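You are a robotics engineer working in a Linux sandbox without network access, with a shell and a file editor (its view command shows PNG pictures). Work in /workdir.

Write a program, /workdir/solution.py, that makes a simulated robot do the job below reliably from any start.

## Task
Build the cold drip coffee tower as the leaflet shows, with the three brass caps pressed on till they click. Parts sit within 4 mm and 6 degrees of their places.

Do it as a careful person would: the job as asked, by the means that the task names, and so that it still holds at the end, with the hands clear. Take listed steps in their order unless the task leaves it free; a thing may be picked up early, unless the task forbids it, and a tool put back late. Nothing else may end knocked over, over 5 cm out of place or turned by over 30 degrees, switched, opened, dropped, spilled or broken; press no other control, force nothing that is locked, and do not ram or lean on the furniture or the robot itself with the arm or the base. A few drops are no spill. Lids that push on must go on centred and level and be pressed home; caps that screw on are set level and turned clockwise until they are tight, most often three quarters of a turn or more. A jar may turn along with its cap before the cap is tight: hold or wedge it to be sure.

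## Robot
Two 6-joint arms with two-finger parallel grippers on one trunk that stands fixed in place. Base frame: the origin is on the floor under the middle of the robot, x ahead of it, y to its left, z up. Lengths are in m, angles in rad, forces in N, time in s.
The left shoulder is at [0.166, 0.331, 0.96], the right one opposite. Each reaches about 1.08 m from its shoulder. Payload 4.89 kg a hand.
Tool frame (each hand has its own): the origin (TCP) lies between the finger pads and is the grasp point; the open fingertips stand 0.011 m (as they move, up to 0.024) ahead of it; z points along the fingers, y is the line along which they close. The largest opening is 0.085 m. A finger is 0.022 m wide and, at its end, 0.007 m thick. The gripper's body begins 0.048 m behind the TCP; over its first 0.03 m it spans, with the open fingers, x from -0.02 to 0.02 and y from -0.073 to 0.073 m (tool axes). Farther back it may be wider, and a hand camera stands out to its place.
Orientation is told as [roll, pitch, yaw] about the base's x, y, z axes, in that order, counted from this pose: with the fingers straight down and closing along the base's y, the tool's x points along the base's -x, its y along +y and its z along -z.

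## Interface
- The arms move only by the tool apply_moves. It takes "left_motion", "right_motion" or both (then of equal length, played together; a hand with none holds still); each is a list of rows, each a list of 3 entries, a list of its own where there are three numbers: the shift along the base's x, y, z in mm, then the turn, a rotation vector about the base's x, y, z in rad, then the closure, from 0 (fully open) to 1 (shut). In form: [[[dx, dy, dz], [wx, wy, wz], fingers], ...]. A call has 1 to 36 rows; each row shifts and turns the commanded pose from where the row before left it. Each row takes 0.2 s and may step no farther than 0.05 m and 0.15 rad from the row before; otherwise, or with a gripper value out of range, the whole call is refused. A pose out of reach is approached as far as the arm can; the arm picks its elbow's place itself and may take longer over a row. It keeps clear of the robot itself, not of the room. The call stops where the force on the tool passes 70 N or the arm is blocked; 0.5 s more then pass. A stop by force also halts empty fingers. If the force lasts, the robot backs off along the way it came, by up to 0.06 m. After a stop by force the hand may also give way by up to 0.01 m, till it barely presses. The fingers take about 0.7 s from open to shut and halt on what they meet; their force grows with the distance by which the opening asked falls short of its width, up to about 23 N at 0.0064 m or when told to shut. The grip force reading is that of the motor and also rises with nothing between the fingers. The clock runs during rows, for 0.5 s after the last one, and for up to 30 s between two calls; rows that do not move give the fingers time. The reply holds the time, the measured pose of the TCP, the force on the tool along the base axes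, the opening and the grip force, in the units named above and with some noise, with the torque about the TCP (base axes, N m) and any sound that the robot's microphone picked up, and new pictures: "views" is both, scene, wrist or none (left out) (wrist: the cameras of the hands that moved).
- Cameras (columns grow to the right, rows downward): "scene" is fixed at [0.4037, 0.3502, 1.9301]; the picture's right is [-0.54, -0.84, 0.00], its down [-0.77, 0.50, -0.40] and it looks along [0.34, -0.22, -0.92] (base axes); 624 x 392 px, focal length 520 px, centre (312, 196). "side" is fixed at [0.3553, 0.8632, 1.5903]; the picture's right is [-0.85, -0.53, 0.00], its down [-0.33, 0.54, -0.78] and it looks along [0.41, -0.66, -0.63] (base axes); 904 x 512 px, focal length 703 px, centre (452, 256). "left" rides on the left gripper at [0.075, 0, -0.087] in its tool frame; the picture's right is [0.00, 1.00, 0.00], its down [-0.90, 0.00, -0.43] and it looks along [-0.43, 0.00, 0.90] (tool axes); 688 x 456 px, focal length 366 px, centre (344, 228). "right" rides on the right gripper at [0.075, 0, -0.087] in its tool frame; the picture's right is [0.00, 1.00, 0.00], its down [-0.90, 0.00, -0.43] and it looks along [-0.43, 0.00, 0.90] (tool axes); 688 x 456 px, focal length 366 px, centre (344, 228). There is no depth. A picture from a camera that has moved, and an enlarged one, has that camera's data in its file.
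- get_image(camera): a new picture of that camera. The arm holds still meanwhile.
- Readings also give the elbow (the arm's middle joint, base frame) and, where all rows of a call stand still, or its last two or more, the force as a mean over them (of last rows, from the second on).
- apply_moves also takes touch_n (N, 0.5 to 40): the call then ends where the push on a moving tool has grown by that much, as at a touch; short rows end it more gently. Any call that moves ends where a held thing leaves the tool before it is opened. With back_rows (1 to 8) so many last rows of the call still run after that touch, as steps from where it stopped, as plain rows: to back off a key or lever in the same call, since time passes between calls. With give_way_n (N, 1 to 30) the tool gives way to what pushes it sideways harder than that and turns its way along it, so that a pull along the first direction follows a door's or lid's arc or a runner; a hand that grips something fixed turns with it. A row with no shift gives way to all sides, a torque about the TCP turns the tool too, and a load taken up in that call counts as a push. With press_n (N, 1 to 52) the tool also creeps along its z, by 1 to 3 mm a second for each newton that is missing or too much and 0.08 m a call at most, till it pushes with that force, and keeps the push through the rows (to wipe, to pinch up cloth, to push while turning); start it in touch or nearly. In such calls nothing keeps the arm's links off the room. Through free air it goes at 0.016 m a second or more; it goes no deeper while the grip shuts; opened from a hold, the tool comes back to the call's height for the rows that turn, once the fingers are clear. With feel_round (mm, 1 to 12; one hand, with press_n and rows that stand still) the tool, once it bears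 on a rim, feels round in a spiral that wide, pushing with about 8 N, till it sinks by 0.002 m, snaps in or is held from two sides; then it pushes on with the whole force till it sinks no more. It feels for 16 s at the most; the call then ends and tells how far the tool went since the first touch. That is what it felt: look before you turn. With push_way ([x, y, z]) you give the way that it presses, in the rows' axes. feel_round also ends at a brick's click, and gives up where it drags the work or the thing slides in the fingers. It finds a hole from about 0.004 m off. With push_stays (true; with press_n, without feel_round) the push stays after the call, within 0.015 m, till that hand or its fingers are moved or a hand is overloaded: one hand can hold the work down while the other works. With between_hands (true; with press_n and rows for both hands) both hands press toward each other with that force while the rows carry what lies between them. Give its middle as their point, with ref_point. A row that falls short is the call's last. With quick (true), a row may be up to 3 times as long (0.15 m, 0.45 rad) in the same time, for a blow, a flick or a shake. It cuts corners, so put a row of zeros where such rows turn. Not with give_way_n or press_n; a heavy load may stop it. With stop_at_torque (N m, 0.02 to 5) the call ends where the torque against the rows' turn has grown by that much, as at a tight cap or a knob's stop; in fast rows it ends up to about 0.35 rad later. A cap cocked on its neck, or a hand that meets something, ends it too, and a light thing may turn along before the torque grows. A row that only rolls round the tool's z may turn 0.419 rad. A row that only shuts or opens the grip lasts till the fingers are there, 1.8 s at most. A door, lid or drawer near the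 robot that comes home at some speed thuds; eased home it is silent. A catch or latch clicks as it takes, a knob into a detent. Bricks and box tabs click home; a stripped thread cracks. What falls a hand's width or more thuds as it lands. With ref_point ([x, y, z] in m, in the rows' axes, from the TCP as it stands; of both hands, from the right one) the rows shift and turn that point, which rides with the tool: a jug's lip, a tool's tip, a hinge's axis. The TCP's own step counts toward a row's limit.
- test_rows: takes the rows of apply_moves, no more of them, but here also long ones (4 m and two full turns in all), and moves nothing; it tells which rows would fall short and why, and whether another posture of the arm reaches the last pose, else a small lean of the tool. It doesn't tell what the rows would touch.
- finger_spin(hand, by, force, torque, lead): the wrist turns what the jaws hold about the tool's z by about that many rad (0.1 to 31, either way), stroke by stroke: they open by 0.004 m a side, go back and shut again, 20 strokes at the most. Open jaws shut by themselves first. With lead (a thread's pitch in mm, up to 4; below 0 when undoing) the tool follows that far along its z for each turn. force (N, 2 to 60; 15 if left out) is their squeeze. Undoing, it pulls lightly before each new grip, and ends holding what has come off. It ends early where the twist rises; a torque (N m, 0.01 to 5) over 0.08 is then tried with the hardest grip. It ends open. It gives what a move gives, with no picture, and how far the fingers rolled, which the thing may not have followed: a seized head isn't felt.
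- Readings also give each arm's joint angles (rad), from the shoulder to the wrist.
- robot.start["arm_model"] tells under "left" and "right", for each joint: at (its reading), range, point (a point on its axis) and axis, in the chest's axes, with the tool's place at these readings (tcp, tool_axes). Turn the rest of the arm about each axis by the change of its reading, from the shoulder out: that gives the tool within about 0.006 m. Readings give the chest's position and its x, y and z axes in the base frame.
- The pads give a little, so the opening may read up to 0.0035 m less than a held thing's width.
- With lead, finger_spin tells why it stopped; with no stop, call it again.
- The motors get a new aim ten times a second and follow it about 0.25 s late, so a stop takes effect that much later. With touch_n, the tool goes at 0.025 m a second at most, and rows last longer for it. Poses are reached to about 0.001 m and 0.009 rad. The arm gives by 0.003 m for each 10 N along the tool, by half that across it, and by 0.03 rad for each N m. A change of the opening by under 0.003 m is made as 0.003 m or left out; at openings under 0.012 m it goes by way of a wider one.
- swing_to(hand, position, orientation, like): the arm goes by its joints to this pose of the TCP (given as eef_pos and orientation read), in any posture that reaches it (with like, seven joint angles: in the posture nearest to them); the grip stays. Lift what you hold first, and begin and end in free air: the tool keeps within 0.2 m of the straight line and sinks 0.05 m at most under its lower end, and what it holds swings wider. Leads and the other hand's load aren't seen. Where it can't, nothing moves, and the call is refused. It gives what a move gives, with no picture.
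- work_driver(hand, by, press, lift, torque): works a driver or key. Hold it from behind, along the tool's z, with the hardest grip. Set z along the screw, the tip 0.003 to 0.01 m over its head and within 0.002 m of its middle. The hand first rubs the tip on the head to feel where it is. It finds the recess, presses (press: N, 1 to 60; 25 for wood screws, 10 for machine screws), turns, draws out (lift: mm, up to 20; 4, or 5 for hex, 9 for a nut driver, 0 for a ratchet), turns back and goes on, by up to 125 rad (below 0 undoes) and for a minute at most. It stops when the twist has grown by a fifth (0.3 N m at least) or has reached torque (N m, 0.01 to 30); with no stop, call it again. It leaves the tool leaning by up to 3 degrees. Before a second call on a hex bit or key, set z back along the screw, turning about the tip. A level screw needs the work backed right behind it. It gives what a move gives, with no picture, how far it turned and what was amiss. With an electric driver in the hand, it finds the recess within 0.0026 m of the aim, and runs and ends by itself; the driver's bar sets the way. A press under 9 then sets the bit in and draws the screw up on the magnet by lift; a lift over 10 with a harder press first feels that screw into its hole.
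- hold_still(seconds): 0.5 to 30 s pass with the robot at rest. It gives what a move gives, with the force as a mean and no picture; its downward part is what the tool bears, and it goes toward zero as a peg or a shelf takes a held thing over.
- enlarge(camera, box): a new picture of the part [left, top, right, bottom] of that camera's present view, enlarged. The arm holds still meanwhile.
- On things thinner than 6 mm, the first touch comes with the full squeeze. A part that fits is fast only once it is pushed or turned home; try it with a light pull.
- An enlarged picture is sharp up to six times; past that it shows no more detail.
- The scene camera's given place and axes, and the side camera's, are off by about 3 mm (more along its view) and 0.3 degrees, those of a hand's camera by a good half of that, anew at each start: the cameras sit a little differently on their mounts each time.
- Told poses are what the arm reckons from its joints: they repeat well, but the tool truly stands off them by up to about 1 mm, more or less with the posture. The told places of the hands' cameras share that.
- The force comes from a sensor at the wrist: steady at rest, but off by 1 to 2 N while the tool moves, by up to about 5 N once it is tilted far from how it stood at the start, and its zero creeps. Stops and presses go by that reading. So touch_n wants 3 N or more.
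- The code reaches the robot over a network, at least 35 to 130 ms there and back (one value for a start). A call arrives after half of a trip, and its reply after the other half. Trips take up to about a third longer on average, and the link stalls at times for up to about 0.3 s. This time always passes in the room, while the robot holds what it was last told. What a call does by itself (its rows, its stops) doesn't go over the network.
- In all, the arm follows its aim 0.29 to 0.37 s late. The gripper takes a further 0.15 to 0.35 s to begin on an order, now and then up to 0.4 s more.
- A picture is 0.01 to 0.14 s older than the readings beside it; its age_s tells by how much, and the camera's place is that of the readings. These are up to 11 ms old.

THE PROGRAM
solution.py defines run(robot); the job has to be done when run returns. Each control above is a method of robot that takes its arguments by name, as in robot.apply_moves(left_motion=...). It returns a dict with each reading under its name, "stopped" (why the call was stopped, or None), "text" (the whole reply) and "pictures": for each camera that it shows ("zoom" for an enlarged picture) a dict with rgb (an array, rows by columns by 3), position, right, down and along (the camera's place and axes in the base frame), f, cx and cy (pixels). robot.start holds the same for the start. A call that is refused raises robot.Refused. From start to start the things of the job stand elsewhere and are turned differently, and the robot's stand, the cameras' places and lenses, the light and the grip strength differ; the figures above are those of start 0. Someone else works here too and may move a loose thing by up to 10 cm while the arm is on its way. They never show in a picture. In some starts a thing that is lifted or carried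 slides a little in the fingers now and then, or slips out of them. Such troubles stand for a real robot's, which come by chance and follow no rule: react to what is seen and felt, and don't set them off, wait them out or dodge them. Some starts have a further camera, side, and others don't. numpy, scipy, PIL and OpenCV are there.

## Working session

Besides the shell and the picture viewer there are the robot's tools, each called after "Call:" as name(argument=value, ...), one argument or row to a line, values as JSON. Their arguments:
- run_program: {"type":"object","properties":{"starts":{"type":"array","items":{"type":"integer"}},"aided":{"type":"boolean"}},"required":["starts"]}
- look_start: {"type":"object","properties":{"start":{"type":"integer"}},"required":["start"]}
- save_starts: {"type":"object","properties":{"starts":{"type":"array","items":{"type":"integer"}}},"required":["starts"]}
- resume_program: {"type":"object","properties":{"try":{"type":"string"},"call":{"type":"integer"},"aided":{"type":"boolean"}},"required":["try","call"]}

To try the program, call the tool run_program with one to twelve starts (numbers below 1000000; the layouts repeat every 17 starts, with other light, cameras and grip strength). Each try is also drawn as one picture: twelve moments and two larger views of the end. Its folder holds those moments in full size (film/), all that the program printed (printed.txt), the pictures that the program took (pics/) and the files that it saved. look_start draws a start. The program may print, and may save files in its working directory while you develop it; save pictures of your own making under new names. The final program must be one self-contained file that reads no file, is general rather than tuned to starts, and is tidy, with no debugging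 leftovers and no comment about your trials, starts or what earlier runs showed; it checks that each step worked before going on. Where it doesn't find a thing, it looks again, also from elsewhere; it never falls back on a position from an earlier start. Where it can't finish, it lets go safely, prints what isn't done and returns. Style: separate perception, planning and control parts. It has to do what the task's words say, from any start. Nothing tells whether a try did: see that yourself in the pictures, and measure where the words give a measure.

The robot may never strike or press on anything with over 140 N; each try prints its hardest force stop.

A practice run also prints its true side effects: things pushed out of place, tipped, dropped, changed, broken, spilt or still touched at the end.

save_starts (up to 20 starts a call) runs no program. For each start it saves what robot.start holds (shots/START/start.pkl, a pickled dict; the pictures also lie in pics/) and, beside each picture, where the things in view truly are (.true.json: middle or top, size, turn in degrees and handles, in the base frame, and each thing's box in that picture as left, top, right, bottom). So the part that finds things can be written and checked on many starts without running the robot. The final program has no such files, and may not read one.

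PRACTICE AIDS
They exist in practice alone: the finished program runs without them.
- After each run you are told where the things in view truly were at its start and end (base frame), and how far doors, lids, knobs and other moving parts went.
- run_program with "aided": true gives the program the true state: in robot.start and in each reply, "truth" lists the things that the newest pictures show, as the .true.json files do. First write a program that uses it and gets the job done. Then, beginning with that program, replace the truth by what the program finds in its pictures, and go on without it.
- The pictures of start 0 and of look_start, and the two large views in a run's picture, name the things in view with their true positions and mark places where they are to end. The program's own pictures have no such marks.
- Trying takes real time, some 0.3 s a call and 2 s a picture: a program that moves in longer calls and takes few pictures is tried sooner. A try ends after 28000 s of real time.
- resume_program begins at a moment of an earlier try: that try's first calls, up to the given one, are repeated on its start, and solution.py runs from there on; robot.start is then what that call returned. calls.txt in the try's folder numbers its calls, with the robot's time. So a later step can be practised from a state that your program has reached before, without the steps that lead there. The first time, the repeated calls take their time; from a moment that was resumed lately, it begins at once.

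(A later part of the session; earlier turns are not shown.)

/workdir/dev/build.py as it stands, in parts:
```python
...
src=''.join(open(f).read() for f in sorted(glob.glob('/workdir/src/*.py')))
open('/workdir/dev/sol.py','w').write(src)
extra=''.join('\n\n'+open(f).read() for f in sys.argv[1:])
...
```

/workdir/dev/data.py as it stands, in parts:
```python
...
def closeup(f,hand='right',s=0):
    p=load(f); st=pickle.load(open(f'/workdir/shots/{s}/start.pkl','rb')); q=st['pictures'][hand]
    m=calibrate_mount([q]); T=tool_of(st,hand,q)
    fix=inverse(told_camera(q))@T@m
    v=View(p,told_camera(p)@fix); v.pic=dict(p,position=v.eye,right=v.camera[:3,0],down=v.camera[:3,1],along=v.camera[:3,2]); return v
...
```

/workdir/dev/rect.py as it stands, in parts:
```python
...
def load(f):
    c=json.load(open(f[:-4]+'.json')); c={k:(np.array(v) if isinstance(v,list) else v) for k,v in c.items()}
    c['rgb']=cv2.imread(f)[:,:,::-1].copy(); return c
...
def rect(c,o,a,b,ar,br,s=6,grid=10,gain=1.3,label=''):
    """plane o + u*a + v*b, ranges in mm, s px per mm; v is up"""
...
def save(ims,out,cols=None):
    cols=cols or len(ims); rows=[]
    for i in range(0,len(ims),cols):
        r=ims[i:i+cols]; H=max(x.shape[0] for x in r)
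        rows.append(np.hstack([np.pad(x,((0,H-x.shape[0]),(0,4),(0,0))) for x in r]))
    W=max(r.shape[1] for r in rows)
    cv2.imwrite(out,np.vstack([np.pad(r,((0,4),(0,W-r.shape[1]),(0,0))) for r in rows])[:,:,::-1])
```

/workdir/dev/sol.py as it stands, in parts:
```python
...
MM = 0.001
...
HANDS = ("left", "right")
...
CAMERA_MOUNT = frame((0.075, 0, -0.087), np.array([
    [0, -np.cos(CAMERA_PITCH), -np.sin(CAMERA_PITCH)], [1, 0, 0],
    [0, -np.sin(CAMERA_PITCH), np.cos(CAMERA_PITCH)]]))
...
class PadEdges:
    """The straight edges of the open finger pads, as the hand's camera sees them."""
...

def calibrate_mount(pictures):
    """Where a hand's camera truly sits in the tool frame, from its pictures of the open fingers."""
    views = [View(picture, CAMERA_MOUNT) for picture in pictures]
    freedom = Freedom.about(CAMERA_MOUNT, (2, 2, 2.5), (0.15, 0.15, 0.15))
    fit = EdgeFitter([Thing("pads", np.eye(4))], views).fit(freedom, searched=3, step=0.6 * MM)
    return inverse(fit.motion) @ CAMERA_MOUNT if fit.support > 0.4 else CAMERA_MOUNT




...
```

View /tmp/m.png

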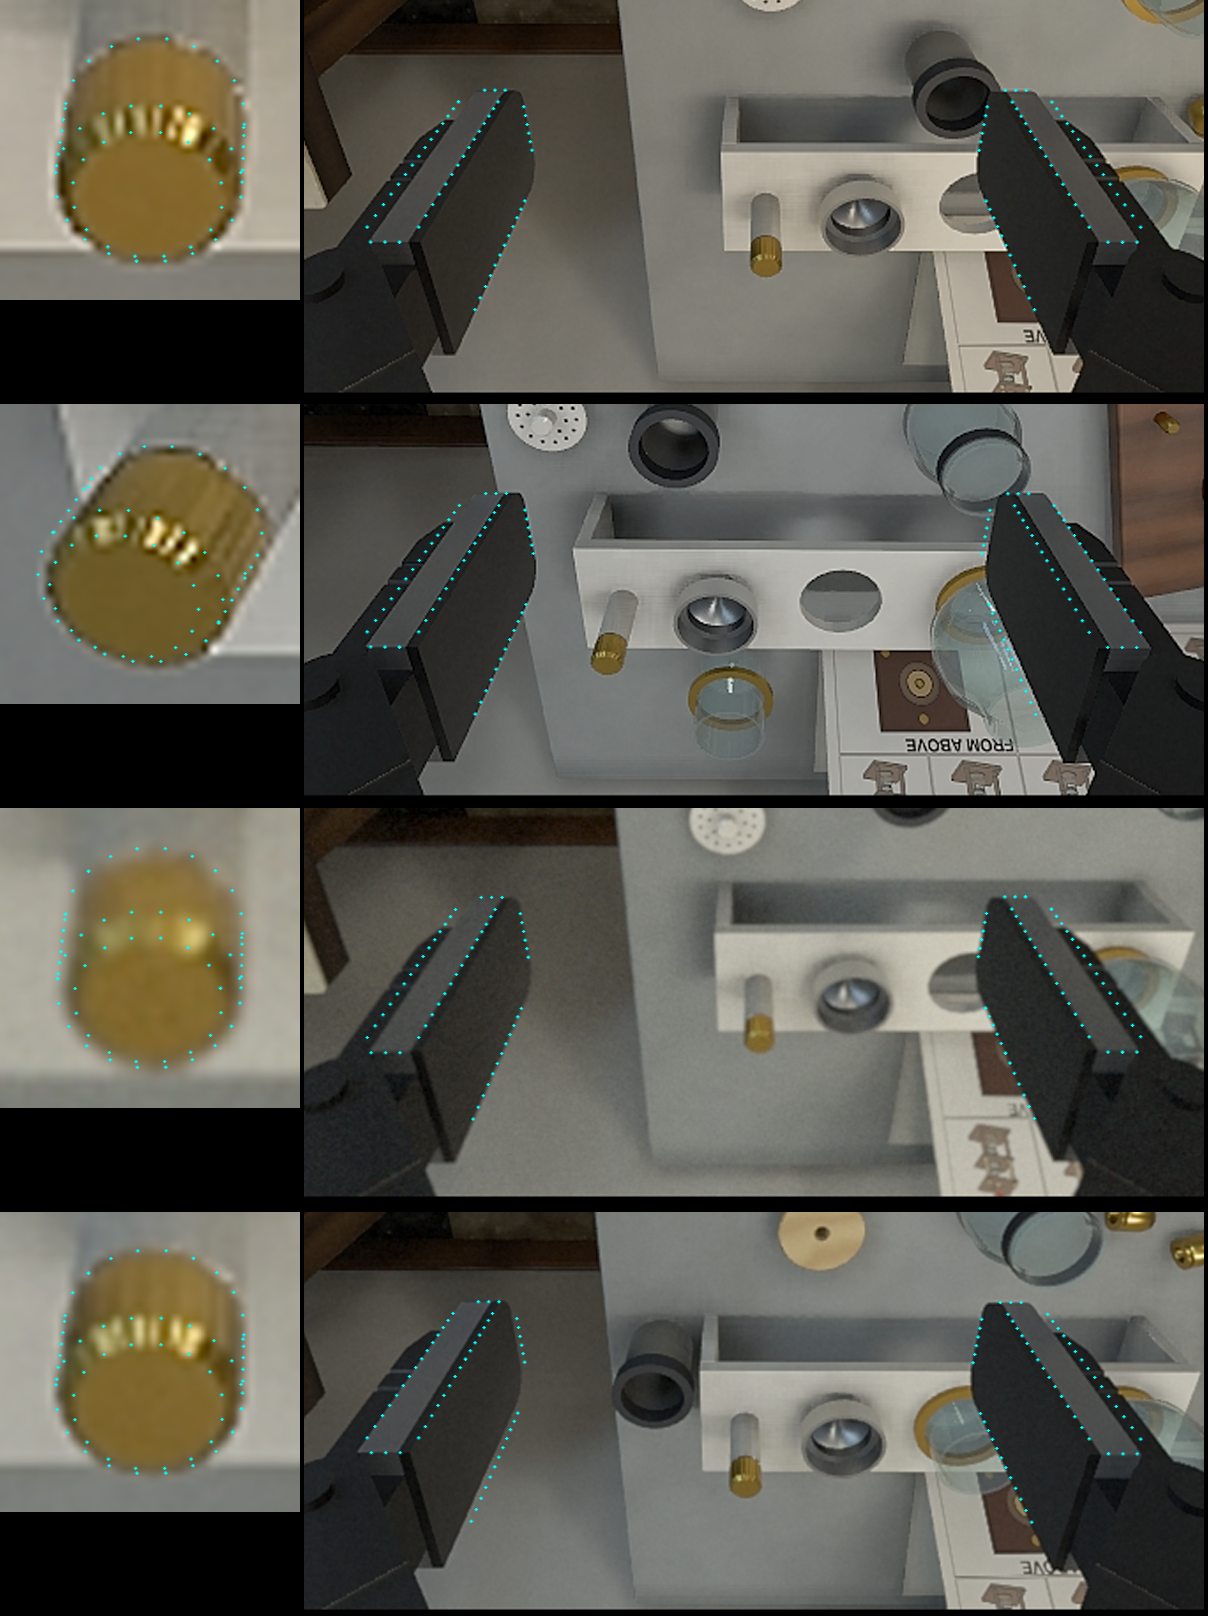

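```bash
cd /workdir && cat > /tmp/t15.py <<'EOF'
import sys,time,io,contextlib; sys.path.insert(0,'/workdir/dev')
from data import *; from viz import *
# average image of all hand cameras, after aligning each by its fitted mount (lines without the outer edge)
import sol
L=PadEdges.LINES; PadEdges.LINES=[L[0]]+L[2:]
acc=[0,0,0];n=0;ms=[]
for s in range(57):
    st=pickle.load(open(f'/workdir/shots/{s}/start.pkl','rb'))
    for h in HANDS:
        p=st['pictures'][h]; m=calibrate_mount([p]); ms.append((m-CAMERA_MOUNT)[:3,3]/MM)
        c=dict(p,position=m[:3,3],right=m[:3,0],down=m[:3,1],along=m[:3,2]); c['rgb']=np.asarray(p['rgb'])
        for sg in(1,-1):
            a=rect(c,(0.0115,0,0),(0,sg,0),(0,0,1),(35,65),(-35,20),s=14,grid=1000,gain=2.0).astype(float)
            b=rect(c,(0,sg*0.0426,0),(1,0,0),(0,0,1),(-18,18),(-35,20),s=14,grid=1000,gain=2.0).astype(float)
            acc[0]=acc[0]+a; acc[1]=acc[1]+b; n+=1
print(np.mean(ms,0),np.std(ms,0))
ims=[]
for im,(x0,x1) in zip(acc,((35,65),(-18,18))):
    im=np.clip((im/n-50)*2.2,0,255).astype(np.uint8)
    for x in range(x0,x1,1):
        if x%2==0: cv2.line(im,((x-x0)*14,0),((x-x0)*14,8),(0,255,255)); cv2.putText(im,str(x),((x-x0)*14-6,20),0,0.33,(255,255,0))
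        for z in range(-34,20,2):
            if x%2==0: im[(20-z)*14,(x-x0)*14]=(0,255,255)
    for z in range(-34,20,2): cv2.putText(im,str(z),(0,(20-z)*14+3),0,0.33,(255,255,0))
    ims.append(im)
save(ims,'/tmp/m.png',2)
EOF
python /tmp/t15.py
```

```text
[-0.09121041 -0.07658742  0.18502421] [1.09232542 0.88778476 1.62131432]
```

View /tmp/m.png

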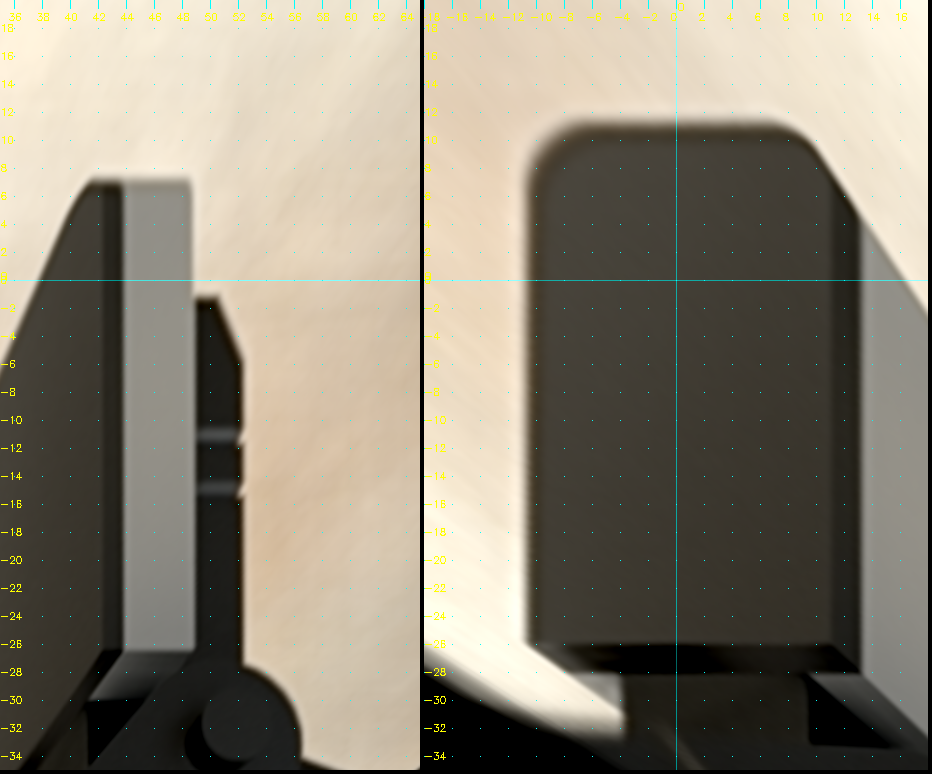

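```bash
cd /workdir && ls -la . src dev && wc -l src/*.py
```

```text
.:
total 40
drwxr-xr-x  8 agent agent 4096 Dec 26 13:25 .
drwxr-xr-x 22 root  root  4096 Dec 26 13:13 ..
drwxr-xr-x  2 agent agent 4096 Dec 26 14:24 dev
drwxr-xr-x  2 agent agent 4096 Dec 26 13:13 pics
drwxr-xr-x 24 agent agent 4096 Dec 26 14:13 runs
drwxr-xr-x 59 agent agent 4096 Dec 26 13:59 shots
-rw-r--r--  1 agent agent 3753 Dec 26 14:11 solution.py
drwxr-xr-x  2 agent agent 4096 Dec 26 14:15 src
drwxr-xr-x  3 agent agent 4096 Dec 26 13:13 start0

dev:
total 168
drwxr-xr-x 2 agent agent  4096 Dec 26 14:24 .
drwxr-xr-x 8 agent agent  4096 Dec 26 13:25 ..
-rw-r--r-- 1 agent agent   314 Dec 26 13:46 build.py
-rw-r--r-- 1 agent agent  2374 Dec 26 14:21 data.py
-rw-r--r-- 1 agent agent  1164 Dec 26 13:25 e1.py
-rw-r--r-- 1 agent agent  1422 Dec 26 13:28 e2.py
-rw-r--r-- 1 agent agent  1841 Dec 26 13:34 e3.py
-rw-r--r-- 1 agent agent  1272 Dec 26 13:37 e4.py
-rw-r--r-- 1 agent agent  1240 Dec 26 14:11 e5.py
-rw-r--r-- 1 agent agent  2513 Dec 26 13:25 lib0.py
-rw-r--r-- 1 agent agent   777 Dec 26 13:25 mont.py
-rw-r--r-- 1 agent agent  2060 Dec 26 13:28 rect.py
-rw-r--r-- 1 agent agent 47354 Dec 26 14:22 sol.py
-rw-r--r-- 1 agent agent   700 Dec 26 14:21 viz.py
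-rw-r--r-- 1 agent agent  4010 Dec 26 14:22 world0.pkl
-rw-r--r-- 1 agent agent  4010 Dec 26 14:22 world1.pkl
-rw-r--r-- 1 agent agent  4010 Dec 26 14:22 world10.pkl
-rw-r--r-- 1 agent agent  3846 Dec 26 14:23 world11.pkl
-rw-r--r-- 1 agent agent  3682 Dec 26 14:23 world12.pkl
-rw-r--r-- 1 agent agent  4010 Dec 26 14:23 world13.pkl
-rw-r--r-- 1 agent agent  3846 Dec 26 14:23 world14.pkl
-rw-r--r-- 1 agent agent  4010 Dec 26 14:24 world15.pkl
-rw-r--r-- 1 agent agent  3682 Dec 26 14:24 world16.pkl
-rw-r--r-- 1 agent agent  3510 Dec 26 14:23 world2.pkl
-rw-r--r-- 1 agent agent  4010 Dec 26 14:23 world3.pkl
-rw-r--r-- 1 agent agent  4010 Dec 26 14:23 world4.pkl
-rw-r--r-- 1 agent agent  3837 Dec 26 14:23 world5.pkl
-rw-r--r-- 1 agent agent  3168 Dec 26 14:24 world6.pkl
-rw-r--r-- 1 agent agent  4010 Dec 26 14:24 world7.pkl
-rw-r--r-- 1 agent agent  3514 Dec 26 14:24 world8.pkl
-rw-r--r-- 1 agent agent  3846 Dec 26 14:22 world9.pkl

src:
total 64
drwxr-xr-x 2 agent agent  4096 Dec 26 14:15 .
drwxr-xr-x 8 agent agent  4096 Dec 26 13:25 ..
-rw-r--r-- 1 agent agent  2468 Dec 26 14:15 a_geometry.py
-rw-r--r-- 1 agent agent 15038 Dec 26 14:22 b_shapes.py
-rw-r--r-- 1 agent agent  6797 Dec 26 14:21 c_robot_model.py
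-rw-r--r-- 1 agent agent 13675 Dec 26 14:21 d_perception.py
-rw-r--r-- 1 agent agent  9376 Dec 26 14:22 e_finding.py
   96 src/a_geometry.py
  299 src/b_shapes.py
  120 src/c_robot_model.py
  260 src/d_perception.py
  178 src/e_finding.py
  953 total
```

```bash
cd /workdir && cat src/a_geometry.py src/b_shapes.py
```

```text
"""Builds the cold drip coffee tower with two arms.

The parts of this file: geometry, the kit's shapes, the world model, perception,
planning, control and the job itself.  Lengths are in metres, tables of shapes
in millimetres, and poses are 4 x 4 matrices in the robot's base frame.
"""
import itertools
from dataclasses import dataclass, field
from functools import cache

import cv2
import numpy as np
from scipy import ndimage
from scipy.spatial.transform import Rotation

# ============================================================================
# Geometry
# ============================================================================

MM = 0.001
DEG = np.pi / 180
X, Y, Z = np.eye(3)
HANDS = ("left", "right")


def frame(position=(0, 0, 0), rotation=np.eye(3)):
    pose = np.eye(4)
    pose[:3, :3], pose[:3, 3] = rotation, position
    return pose


def turn(vector):
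    """The pose that turns about the origin by a rotation vector."""
    return frame(rotation=Rotation.from_rotvec(vector).as_matrix())


def upright(position, yaw=0.0):
    return frame(position) @ turn(Z * yaw)


def inverse(pose):
    return np.linalg.inv(pose)


def carry(pose, points):
    return np.asarray(points) @ pose[:3, :3].T + pose[:3, 3]


def shifted(pose, shift):
    return frame(shift) @ pose


def twisted(pose, twist, pivot):
    """The pose after a shift twist[:3] and a turn twist[3:] about the pivot."""
    return frame(pivot + twist[:3]) @ turn(twist[3:]) @ frame(-pivot) @ pose


def turn_between(first, second):
    return Rotation.from_matrix(second[:3, :3] @ first[:3, :3].T).as_rotvec()


def blend(first, second, share):
    twist = np.r_[second[:3, 3] - first[:3, 3], turn_between(first, second)]
    return twisted(first, share * twist, first[:3, 3])


def norm(vectors):
    return np.sqrt(np.sum(np.square(vectors), axis=-1))


def unit(vectors):
    return vectors / np.maximum(norm(vectors), 1e-12)[..., None]


def yaw_of(pose):
    return np.arctan2(pose[1, 0], pose[0, 0])


def lean_of(pose):
    return np.arccos(np.clip(pose[2, 2], -1, 1))


def circle(radius, height, count):
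    angles = (np.arange(count) + 0.5) * 2 * np.pi / count
    return np.c_[radius * np.cos(angles), radius * np.sin(angles), np.full(count, height)]


def grid(*axes):
    return np.stack(np.meshgrid(*axes, indexing="ij"), -1).reshape(-1, len(axes))


def steps(reach, step):
    count = int(round(reach / step))
    return np.arange(-count, count + 1) * step


# ============================================================================
# The kit's shapes
# ============================================================================

def ring_edge(radius, height):
    """Points and tangents along a level circle."""
    points = circle(radius, height, int(np.clip(radius / (0.5 * MM), 10, 48)))
    return points, unit(np.cross(Z, points))


def line_edge(start, end):
    """Points and tangents along a straight edge."""
    start, end = np.asarray(start, float), np.asarray(end, float)
    count = int(np.clip(norm(end - start) / (2 * MM), 1, 24))
    shares = (np.arange(count)[:, None] + 0.5) / count
    return start + shares * (end - start), np.tile(unit(end - start), (count, 1))


class Lathe:
    """A solid of revolution, given by its closed (radius, height) profile."""

    CELL, BORDER = 0.25 * MM, 8 * MM

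    def __init__(self, colour, profile, at=(0, 0, 0), trust=1.0):
        self.profile = np.array(profile, float) * MM
        self.colour, self.at, self.trust = colour, np.array(at) * MM, trust
        (_, low), (wide, high) = self.profile.min(0), self.profile.max(0)
        self.corners = self.at + [[-wide, -wide, low], [wide, wide, high]]
        self.hull = self.at + np.vstack([circle(radius, height, 16) for radius, height in self.profile])
        self.origin = np.array([0, low - self.BORDER])
        self.extent = np.array([wide + self.BORDER, high + self.BORDER]) - self.origin
        columns, rows = np.ceil(self.extent / self.CELL).astype(int) + 1
        solid = np.zeros((rows, columns), np.uint8)
        cv2.fillPoly(solid, [np.round((self.profile - self.origin) / self.CELL).astype(np.int32)], 1)
        self.field = self.CELL * (ndimage.distance_transform_edt(1 - solid)
                                  - np.maximum(ndimage.distance_transform_edt(solid) - 1, 0))

    def samples(self, pose):
        """Points inside the posed solid, on a few heights."""
        hull, chance, samples = carry(pose, self.hull), np.random.default_rng(0), []
        low, high = hull.min(0), hull.max(0)
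        count = int(np.clip((high - low)[2] / (10 * MM), 1, 5))
        wanted = int(np.clip(norm((high - low)[:2]) / (3 * MM), 8, 32) / count ** 0.5)
        for height in low[2] + (np.arange(count) + 0.5) / count * (high - low)[2]:
            points = np.c_[chance.uniform(low[:2], high[:2], (1500, 2)), np.full(1500, height)]
            samples.append(points[self.distance(carry(inverse(pose), points)) < 0.3 * MM][:wanted])
        return np.vstack(samples)

    def distance(self, points):
        points = points - self.at
        plane = np.stack([np.hypot(points[:, 0], points[:, 1]), points[:, 2]], -1) - self.origin
        inside = np.clip(plane, 0, self.extent)
        cell = np.round(inside / self.CELL).astype(int)
        return self.field[cell[:, 1], cell[:, 0]] + norm(plane - inside)

    def edges(self, eye):
        """The creases, and the sides' outlines as seen from the eye."""
        eye = eye - self.at
        away, bearing = max(np.hypot(eye[0], eye[1]), 1e-6), np.arctan2(eye[1], eye[0])
        runs = unit(np.roll(self.profile, -1, 0) - self.profile)
        for k, ((r0, z0), (r1, z1)) in enumerate(zip(self.profile, np.roll(self.profile, -1, 0))):
            if r0 > 0 and runs[k] @ runs[k - 1] < np.cos(33 * DEG):
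                yield ring_edge(r0, z0)
            if runs[k, 1] > 0.05 and r0 + r1 > 0:
                cosine = (r0 + runs[k, 0] / runs[k, 1] * (eye[2] - z0)) / away
                if abs(cosine) < 1:
                    for angle in (bearing - np.arccos(cosine), bearing + np.arccos(cosine)):
                        out = np.array([np.cos(angle), np.sin(angle), 0])
                        yield line_edge(r0 * out + z0 * Z, r1 * out + z1 * Z)


class Block:
    """A box that stands on the point `at`, with upright (x, y, radius) holes."""

    def __init__(self, colour, size, at=(0, 0, 0), holes=(), trust=1.0):
        self.half = np.array(size) * MM / 2
        self.at = np.array(at) * MM + self.half[2] * Z
        self.holes = np.array(holes, float).reshape(-1, 3) * MM
        self.colour, self.trust = colour, trust
        self.corners = self.at + [-self.half, self.half]
        self.hull = grid(*self.corners.T)

    def border(self, outward):
        """Points in the top face's plane, so far outside its edge."""
        shares = grid(np.linspace(-1, 1, 7), np.linspace(-1, 1, 7), [1])
        return self.at + shares[np.abs(shares[:, :2]).max(1) == 1] * (self.half + [outward, outward, 0])

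    def samples(self, pose):
        """Points on the posed top face."""
        points = np.vstack([self.border(-6 * MM), self.border(-20 * MM)])
        return carry(pose, points[self.distance(points) < 0.3 * MM])

    def distance(self, points):
        points = points - self.at
        over = np.abs(points) - self.half
        distance = norm(np.maximum(over, 0)) + np.minimum(over.max(1), 0)
        for x, y, radius in self.holes:
            within = radius - np.hypot(points[:, 0] - x, points[:, 1] - y)
            distance = np.where((within > 0) & (distance > 0), np.hypot(within, distance),
                                np.maximum(distance, within))
        return distance

    def edges(self, eye):
        square = np.array([[1, 1, 1], [-1, 1, 1], [-1, -1, 1], [1, -1, 1]]) * self.half
        for start, end in zip(square, np.roll(square, 1, 0)):
            yield line_edge(start, end)
            yield line_edge(start * [1, 1, -1], end * [1, 1, -1])
        for x, y, radius in self.holes:
            points, tangents = ring_edge(radius, self.half[2])
            yield points + [x, y, 0], tangents


class Shape:
    """A union of solids in the frame of a thing, whose origin is its foot."""

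    def __init__(self, *solids):
        self.solids = solids
        corners = np.vstack([solid.corners for solid in solids])
        self.low, self.high = corners.min(0), corners.max(0)
        self.hull, self.box = np.vstack([solid.hull for solid in solids]), grid(*zip(self.low, self.high))
        self.middle, self.radius = (self.low + self.high) / 2, norm(self.high - self.low) / 2

    def distance(self, points, within, opaque=False):
        """Signed distances of the points, cut off at `within`."""
        distance = np.full(len(points), float(within))
        for solid in self.solids:
            if not (opaque and solid.colour == "glass"):
                near = np.all((points > solid.corners[0] - within) & (points < solid.corners[1] + within), 1)
                distance[near] = np.minimum(distance[near], solid.distance(points[near]))
        return distance

    def outline(self, eye):
        """Points, tangents and weights of the edges that a camera at the eye may see."""
        edges = [(points + solid.at, tangents, np.full(len(points), solid.trust))
                 for solid in self.solids if solid.trust for points, tangents in solid.edges(eye)]
        return [np.concatenate(column) for column in zip(*edges)]


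def pin(length, chamfer, at):
    return Lathe("brass", [(0, 0), (5, 0), (5, length - chamfer), (5 - chamfer, length), (0, length)], at)


def post(colour, length):
    body = [(0, 17), (6, 17), (6, 0), (11.5, 0), (11.5, 20), (10.3, 23), (11.5, 26), (11.5, length - 26),
            (10.3, length - 23), (11.5, length - 20), (11.5, length), (0, length)]
    return Shape(Lathe(colour, body), pin(27, 2, (0, 0, length)))


def band(colour, inner, outer, low, high, at=(0, 0, 0)):
    return Lathe(colour, [(inner, low), (outer, low), (outer, high), (inner, high)], at)


def glass(profile):
    return Lathe("glass", profile, trust=0.35)


PINS = [(-70, -66), (70, -66), (0, 73)]
RACK_SLOTS = {"globe": (0, 115, 32), "chamber": (0, 15, 21), "funnel": (0, -70, 48), "needle": (0, -135, 6)}
POST_SLOTS = [(x, y, 10) for x in (-60, 0, 60) for y in (-30, 30)]
STAND_HEIGHT = 25

SHAPES = {
    "base": Shape(Block("walnut", (196, 196, 20), trust=0.25), band("brass", 38, 42, 20, 24),
                  *[pin(15, 1.5, (x, y, 20)) for x, y in PINS]),
    "plate": Shape(Block("walnut", (180, 180, 12), holes=[(0, 0, 28.7)] + [(x, y, 6) for x, y in PINS])),
    "long post": post("walnut", 135),
    "short post": post("beech", 105),
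    "carafe": Shape(glass([(0, 0), (34, 0), (36, 2), (36, 36), (26.3, 64), (26.3, 82), (23.7, 82),
                           (23.7, 64), (33.4, 36), (33.4, 3), (0, 3)]), band("black", 26, 27, 66, 77)),
    "funnel": Shape(Lathe("steel", [(3, 0), (5, 0), (6, 8), (22.5, 20), (22.5, 26), (28, 26), (28, 40), (24, 40),
                                    (24, 28), (20, 27), (20, 21), (3, 9)])),
    "chamber": Shape(glass([(2.5, 0), (4.5, 0), (6, 9), (27.5, 21), (27.5, 80), (25, 80), (25, 22), (2.5, 10)]),
                     band("brass", 27.5, 34, 45, 50)),
    "sieve": Shape(Lathe("black", [(0, 0), (22, 0), (23.6, 5), (23.6, 50), (28, 50), (28, 62), (22, 62), (22, 4),
                                   (0, 4)])),
    "spreader": Shape(Lathe("white", [(0, 0), (18.5, 0), (20.3, 2), (20.3, 7), (27, 7), (27, 10), (7, 10), (8, 23),
                                      (6, 25), (0, 25)])),
    "cap": Shape(Lathe("brass", [(0, 17), (6.2, 17), (6.2, 0), (11, 0), (11, 3), (10.2, 4.2), (11, 6), (11, 18),
                                 (8.8, 23.5), (3.5, 27.5), (0, 28)])),
    "globe": Shape(glass([(3, 0), (5, 0), (6, 9), (27, 21), (27, 40), (42.5, 57), (46, 75), (41, 93), (26.8, 109),
                          (26.8, 122), (24.5, 122), (24.5, 108), (39, 92), (44, 75), (40.5, 58), (25, 41),
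                          (25, 22), (3, 10)]), band("brass", 27, 34, 34, 39)),
    "stopper": Shape(Lathe("beech", [(4, 0), (21.5, 0), (23.6, 2.5), (23.6, 7), (29, 7), (29, 18), (28, 19),
                                     (5.8, 19), (4, 16)])),
    "needle": Shape(Lathe("brass", [(0, 0), (1.5, 0), (3, 5), (3, 100), (10, 100), (10, 114), (8, 116), (0, 116)])),
    "glass rack": Shape(Block("white", (90, 330, 10), (0, 0, 56), holes=[(0, 115, 28.5), (0, 15, 28.5), (0, -70, 20)]),
                        Block(None, (90, 10, 56), (0, -160, 0), trust=0.3),
                        Block(None, (90, 10, 56), (0, 160, 0), trust=0.3),
                        band(None, 4, 10, 66, 106, (0, -135, 0))),
    "post rack": Shape(Block("white", (170, 110, 10)), *[Lathe(None, [(0, 0), (5, 0), (5, 15), (0, 15)], slot, 0)
                                                         for slot in POST_SLOTS]),
    "stand": Shape(*[Block("white", (210, 12, STAND_HEIGHT), (0, y, 0)) for y in (-45, 45)]),
    "leaflet": Shape(Block("white", (297, 420, 4))),
}


# For the things that aren't round: the turn about the upright after which they look much the same.
YAW_PERIODS = {"base": np.pi / 2, "plate": np.pi / 2, "glass rack": np.pi, "post rack": np.pi, "stand": np.pi,
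               "leaflet": 2 * np.pi}
REST_LEANS = {"upright": 0, "lying": 90 * DEG, "upside down": 180 * DEG, "propped": -62 * DEG}


def yaw_period(kind, rest="upright"):
    return YAW_PERIODS.get(kind, np.pi if rest == "lying" else 0.0)


@cache
def rest_pose(kind, rest):
    """The pose of a thing that rests in the named way on a level, with its middle over the origin."""
    pose, shape = turn(Y * REST_LEANS[rest]), SHAPES[kind]
    hull = carry(pose, shape.hull)
    lift = shape.high[0] if rest == "lying" else -hull[:, 2].min()
    return shifted(pose, lift * Z - carry(pose, shape.middle) * [1, 1, 0])


@dataclass(eq=False)
class Thing:
    kind: str
    pose: np.ndarray
    placed: bool = False

    @property
    def shape(self):
        return SHAPES[self.kind]

    @property
    def position(self):
        return self.pose[:3, 3]

    @property
    def middle(self):
        return carry(self.pose, self.shape.middle)

    def moved(self, motion):
        return Thing(self.kind, motion @ self.pose)


def distance_to(things, points, within, opaque=False):
    """The signed distance of each point from the nearest thing, cut off at `within`."""
    distance, (x, y, z) = np.full(len(points), float(within)), points.T.copy()
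    for thing in things:
        box = carry(thing.pose, thing.shape.box)
        low, high = box.min(0) - within, box.max(0) + within
        near = np.flatnonzero((z < high[2]) & (y > low[1]) & (y < high[1]) & (x > low[0]) & (x < high[0]))
        if len(near):
            local = (points[near] - thing.position) @ thing.pose[:3, :3]
            distance[near] = np.minimum(distance[near], thing.shape.distance(local, within, opaque))
    return distance



TABLE_HEIGHT = 0.74
# What is to be found, in the order in which one thing's pixels are best told from the next one's.
KIT = {"base": 1, "plate": 2, "leaflet": 1, "glass rack": 1, "short post": 3, "long post": 3, "globe": 1,
       "funnel": 1, "needle": 1, "sieve": 1, "chamber": 1, "carafe": 1, "stopper": 1, "spreader": 1, "cap": 3}
FIXTURES = ("leaflet", "glass rack", "post rack", "stand")


class World:
    """The things on the table, as far as they are known."""

    def __init__(self):
        self.things = []

    def all(self, kind, placed=None):
        return [thing for thing in self.things if thing.kind == kind and placed in (None, thing.placed)]

    def without(self, *things):
        return [thing for thing in self.things if thing not in things]

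    def missing(self):
        return {kind: count - len(self.all(kind)) for kind, count in KIT.items() if len(self.all(kind)) < count}

    def free_slots(self, kind):
        """The empty places in racks and on stands that are made for this kind of thing."""
        if kind == "plate":
            slots = [stand.pose @ frame(Z * STAND_HEIGHT * MM) for stand in self.all("stand")]
        elif kind.endswith("post"):
            slots = [rack.pose @ frame(np.array(slot) * MM) for rack in self.all("post rack") for slot in POST_SLOTS]
        elif kind in RACK_SLOTS:
            slots = [rack.pose @ frame(np.array(RACK_SLOTS[kind]) * MM) for rack in self.all("glass rack")]
        else:
            slots = []
        taken = [thing.position for thing in self.things if thing.kind not in FIXTURES]
        return [slot for slot in slots if all(norm(position - slot[:3, 3]) > 20 * MM for position in taken)]

    def add(self, thing):
        """Adds a thing, and the stand or rack that it shows the place of."""
        self.things.append(thing)
        on_stand = abs(thing.position[2] - TABLE_HEIGHT - STAND_HEIGHT * MM) < 5 * MM
        if thing.kind == "plate" and on_stand and len(self.all("stand")) < KIT["plate"]:
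            self.things.append(Thing("stand", upright(np.r_[thing.position[:2], TABLE_HEIGHT], yaw_of(thing.pose) + np.pi / 2)))
        posts = self.all("long post") + self.all("short post")
        if len(posts) == len(POST_SLOTS) and not self.all("post rack"):
            places = np.array([post.position[:2] for post in posts])
            lengthwise = np.linalg.svd(places - places.mean(0))[2][0]
            self.things.append(Thing("post rack", upright(np.r_[places.mean(0), TABLE_HEIGHT], np.arctan2(*lengthwise[::-1]))))
```

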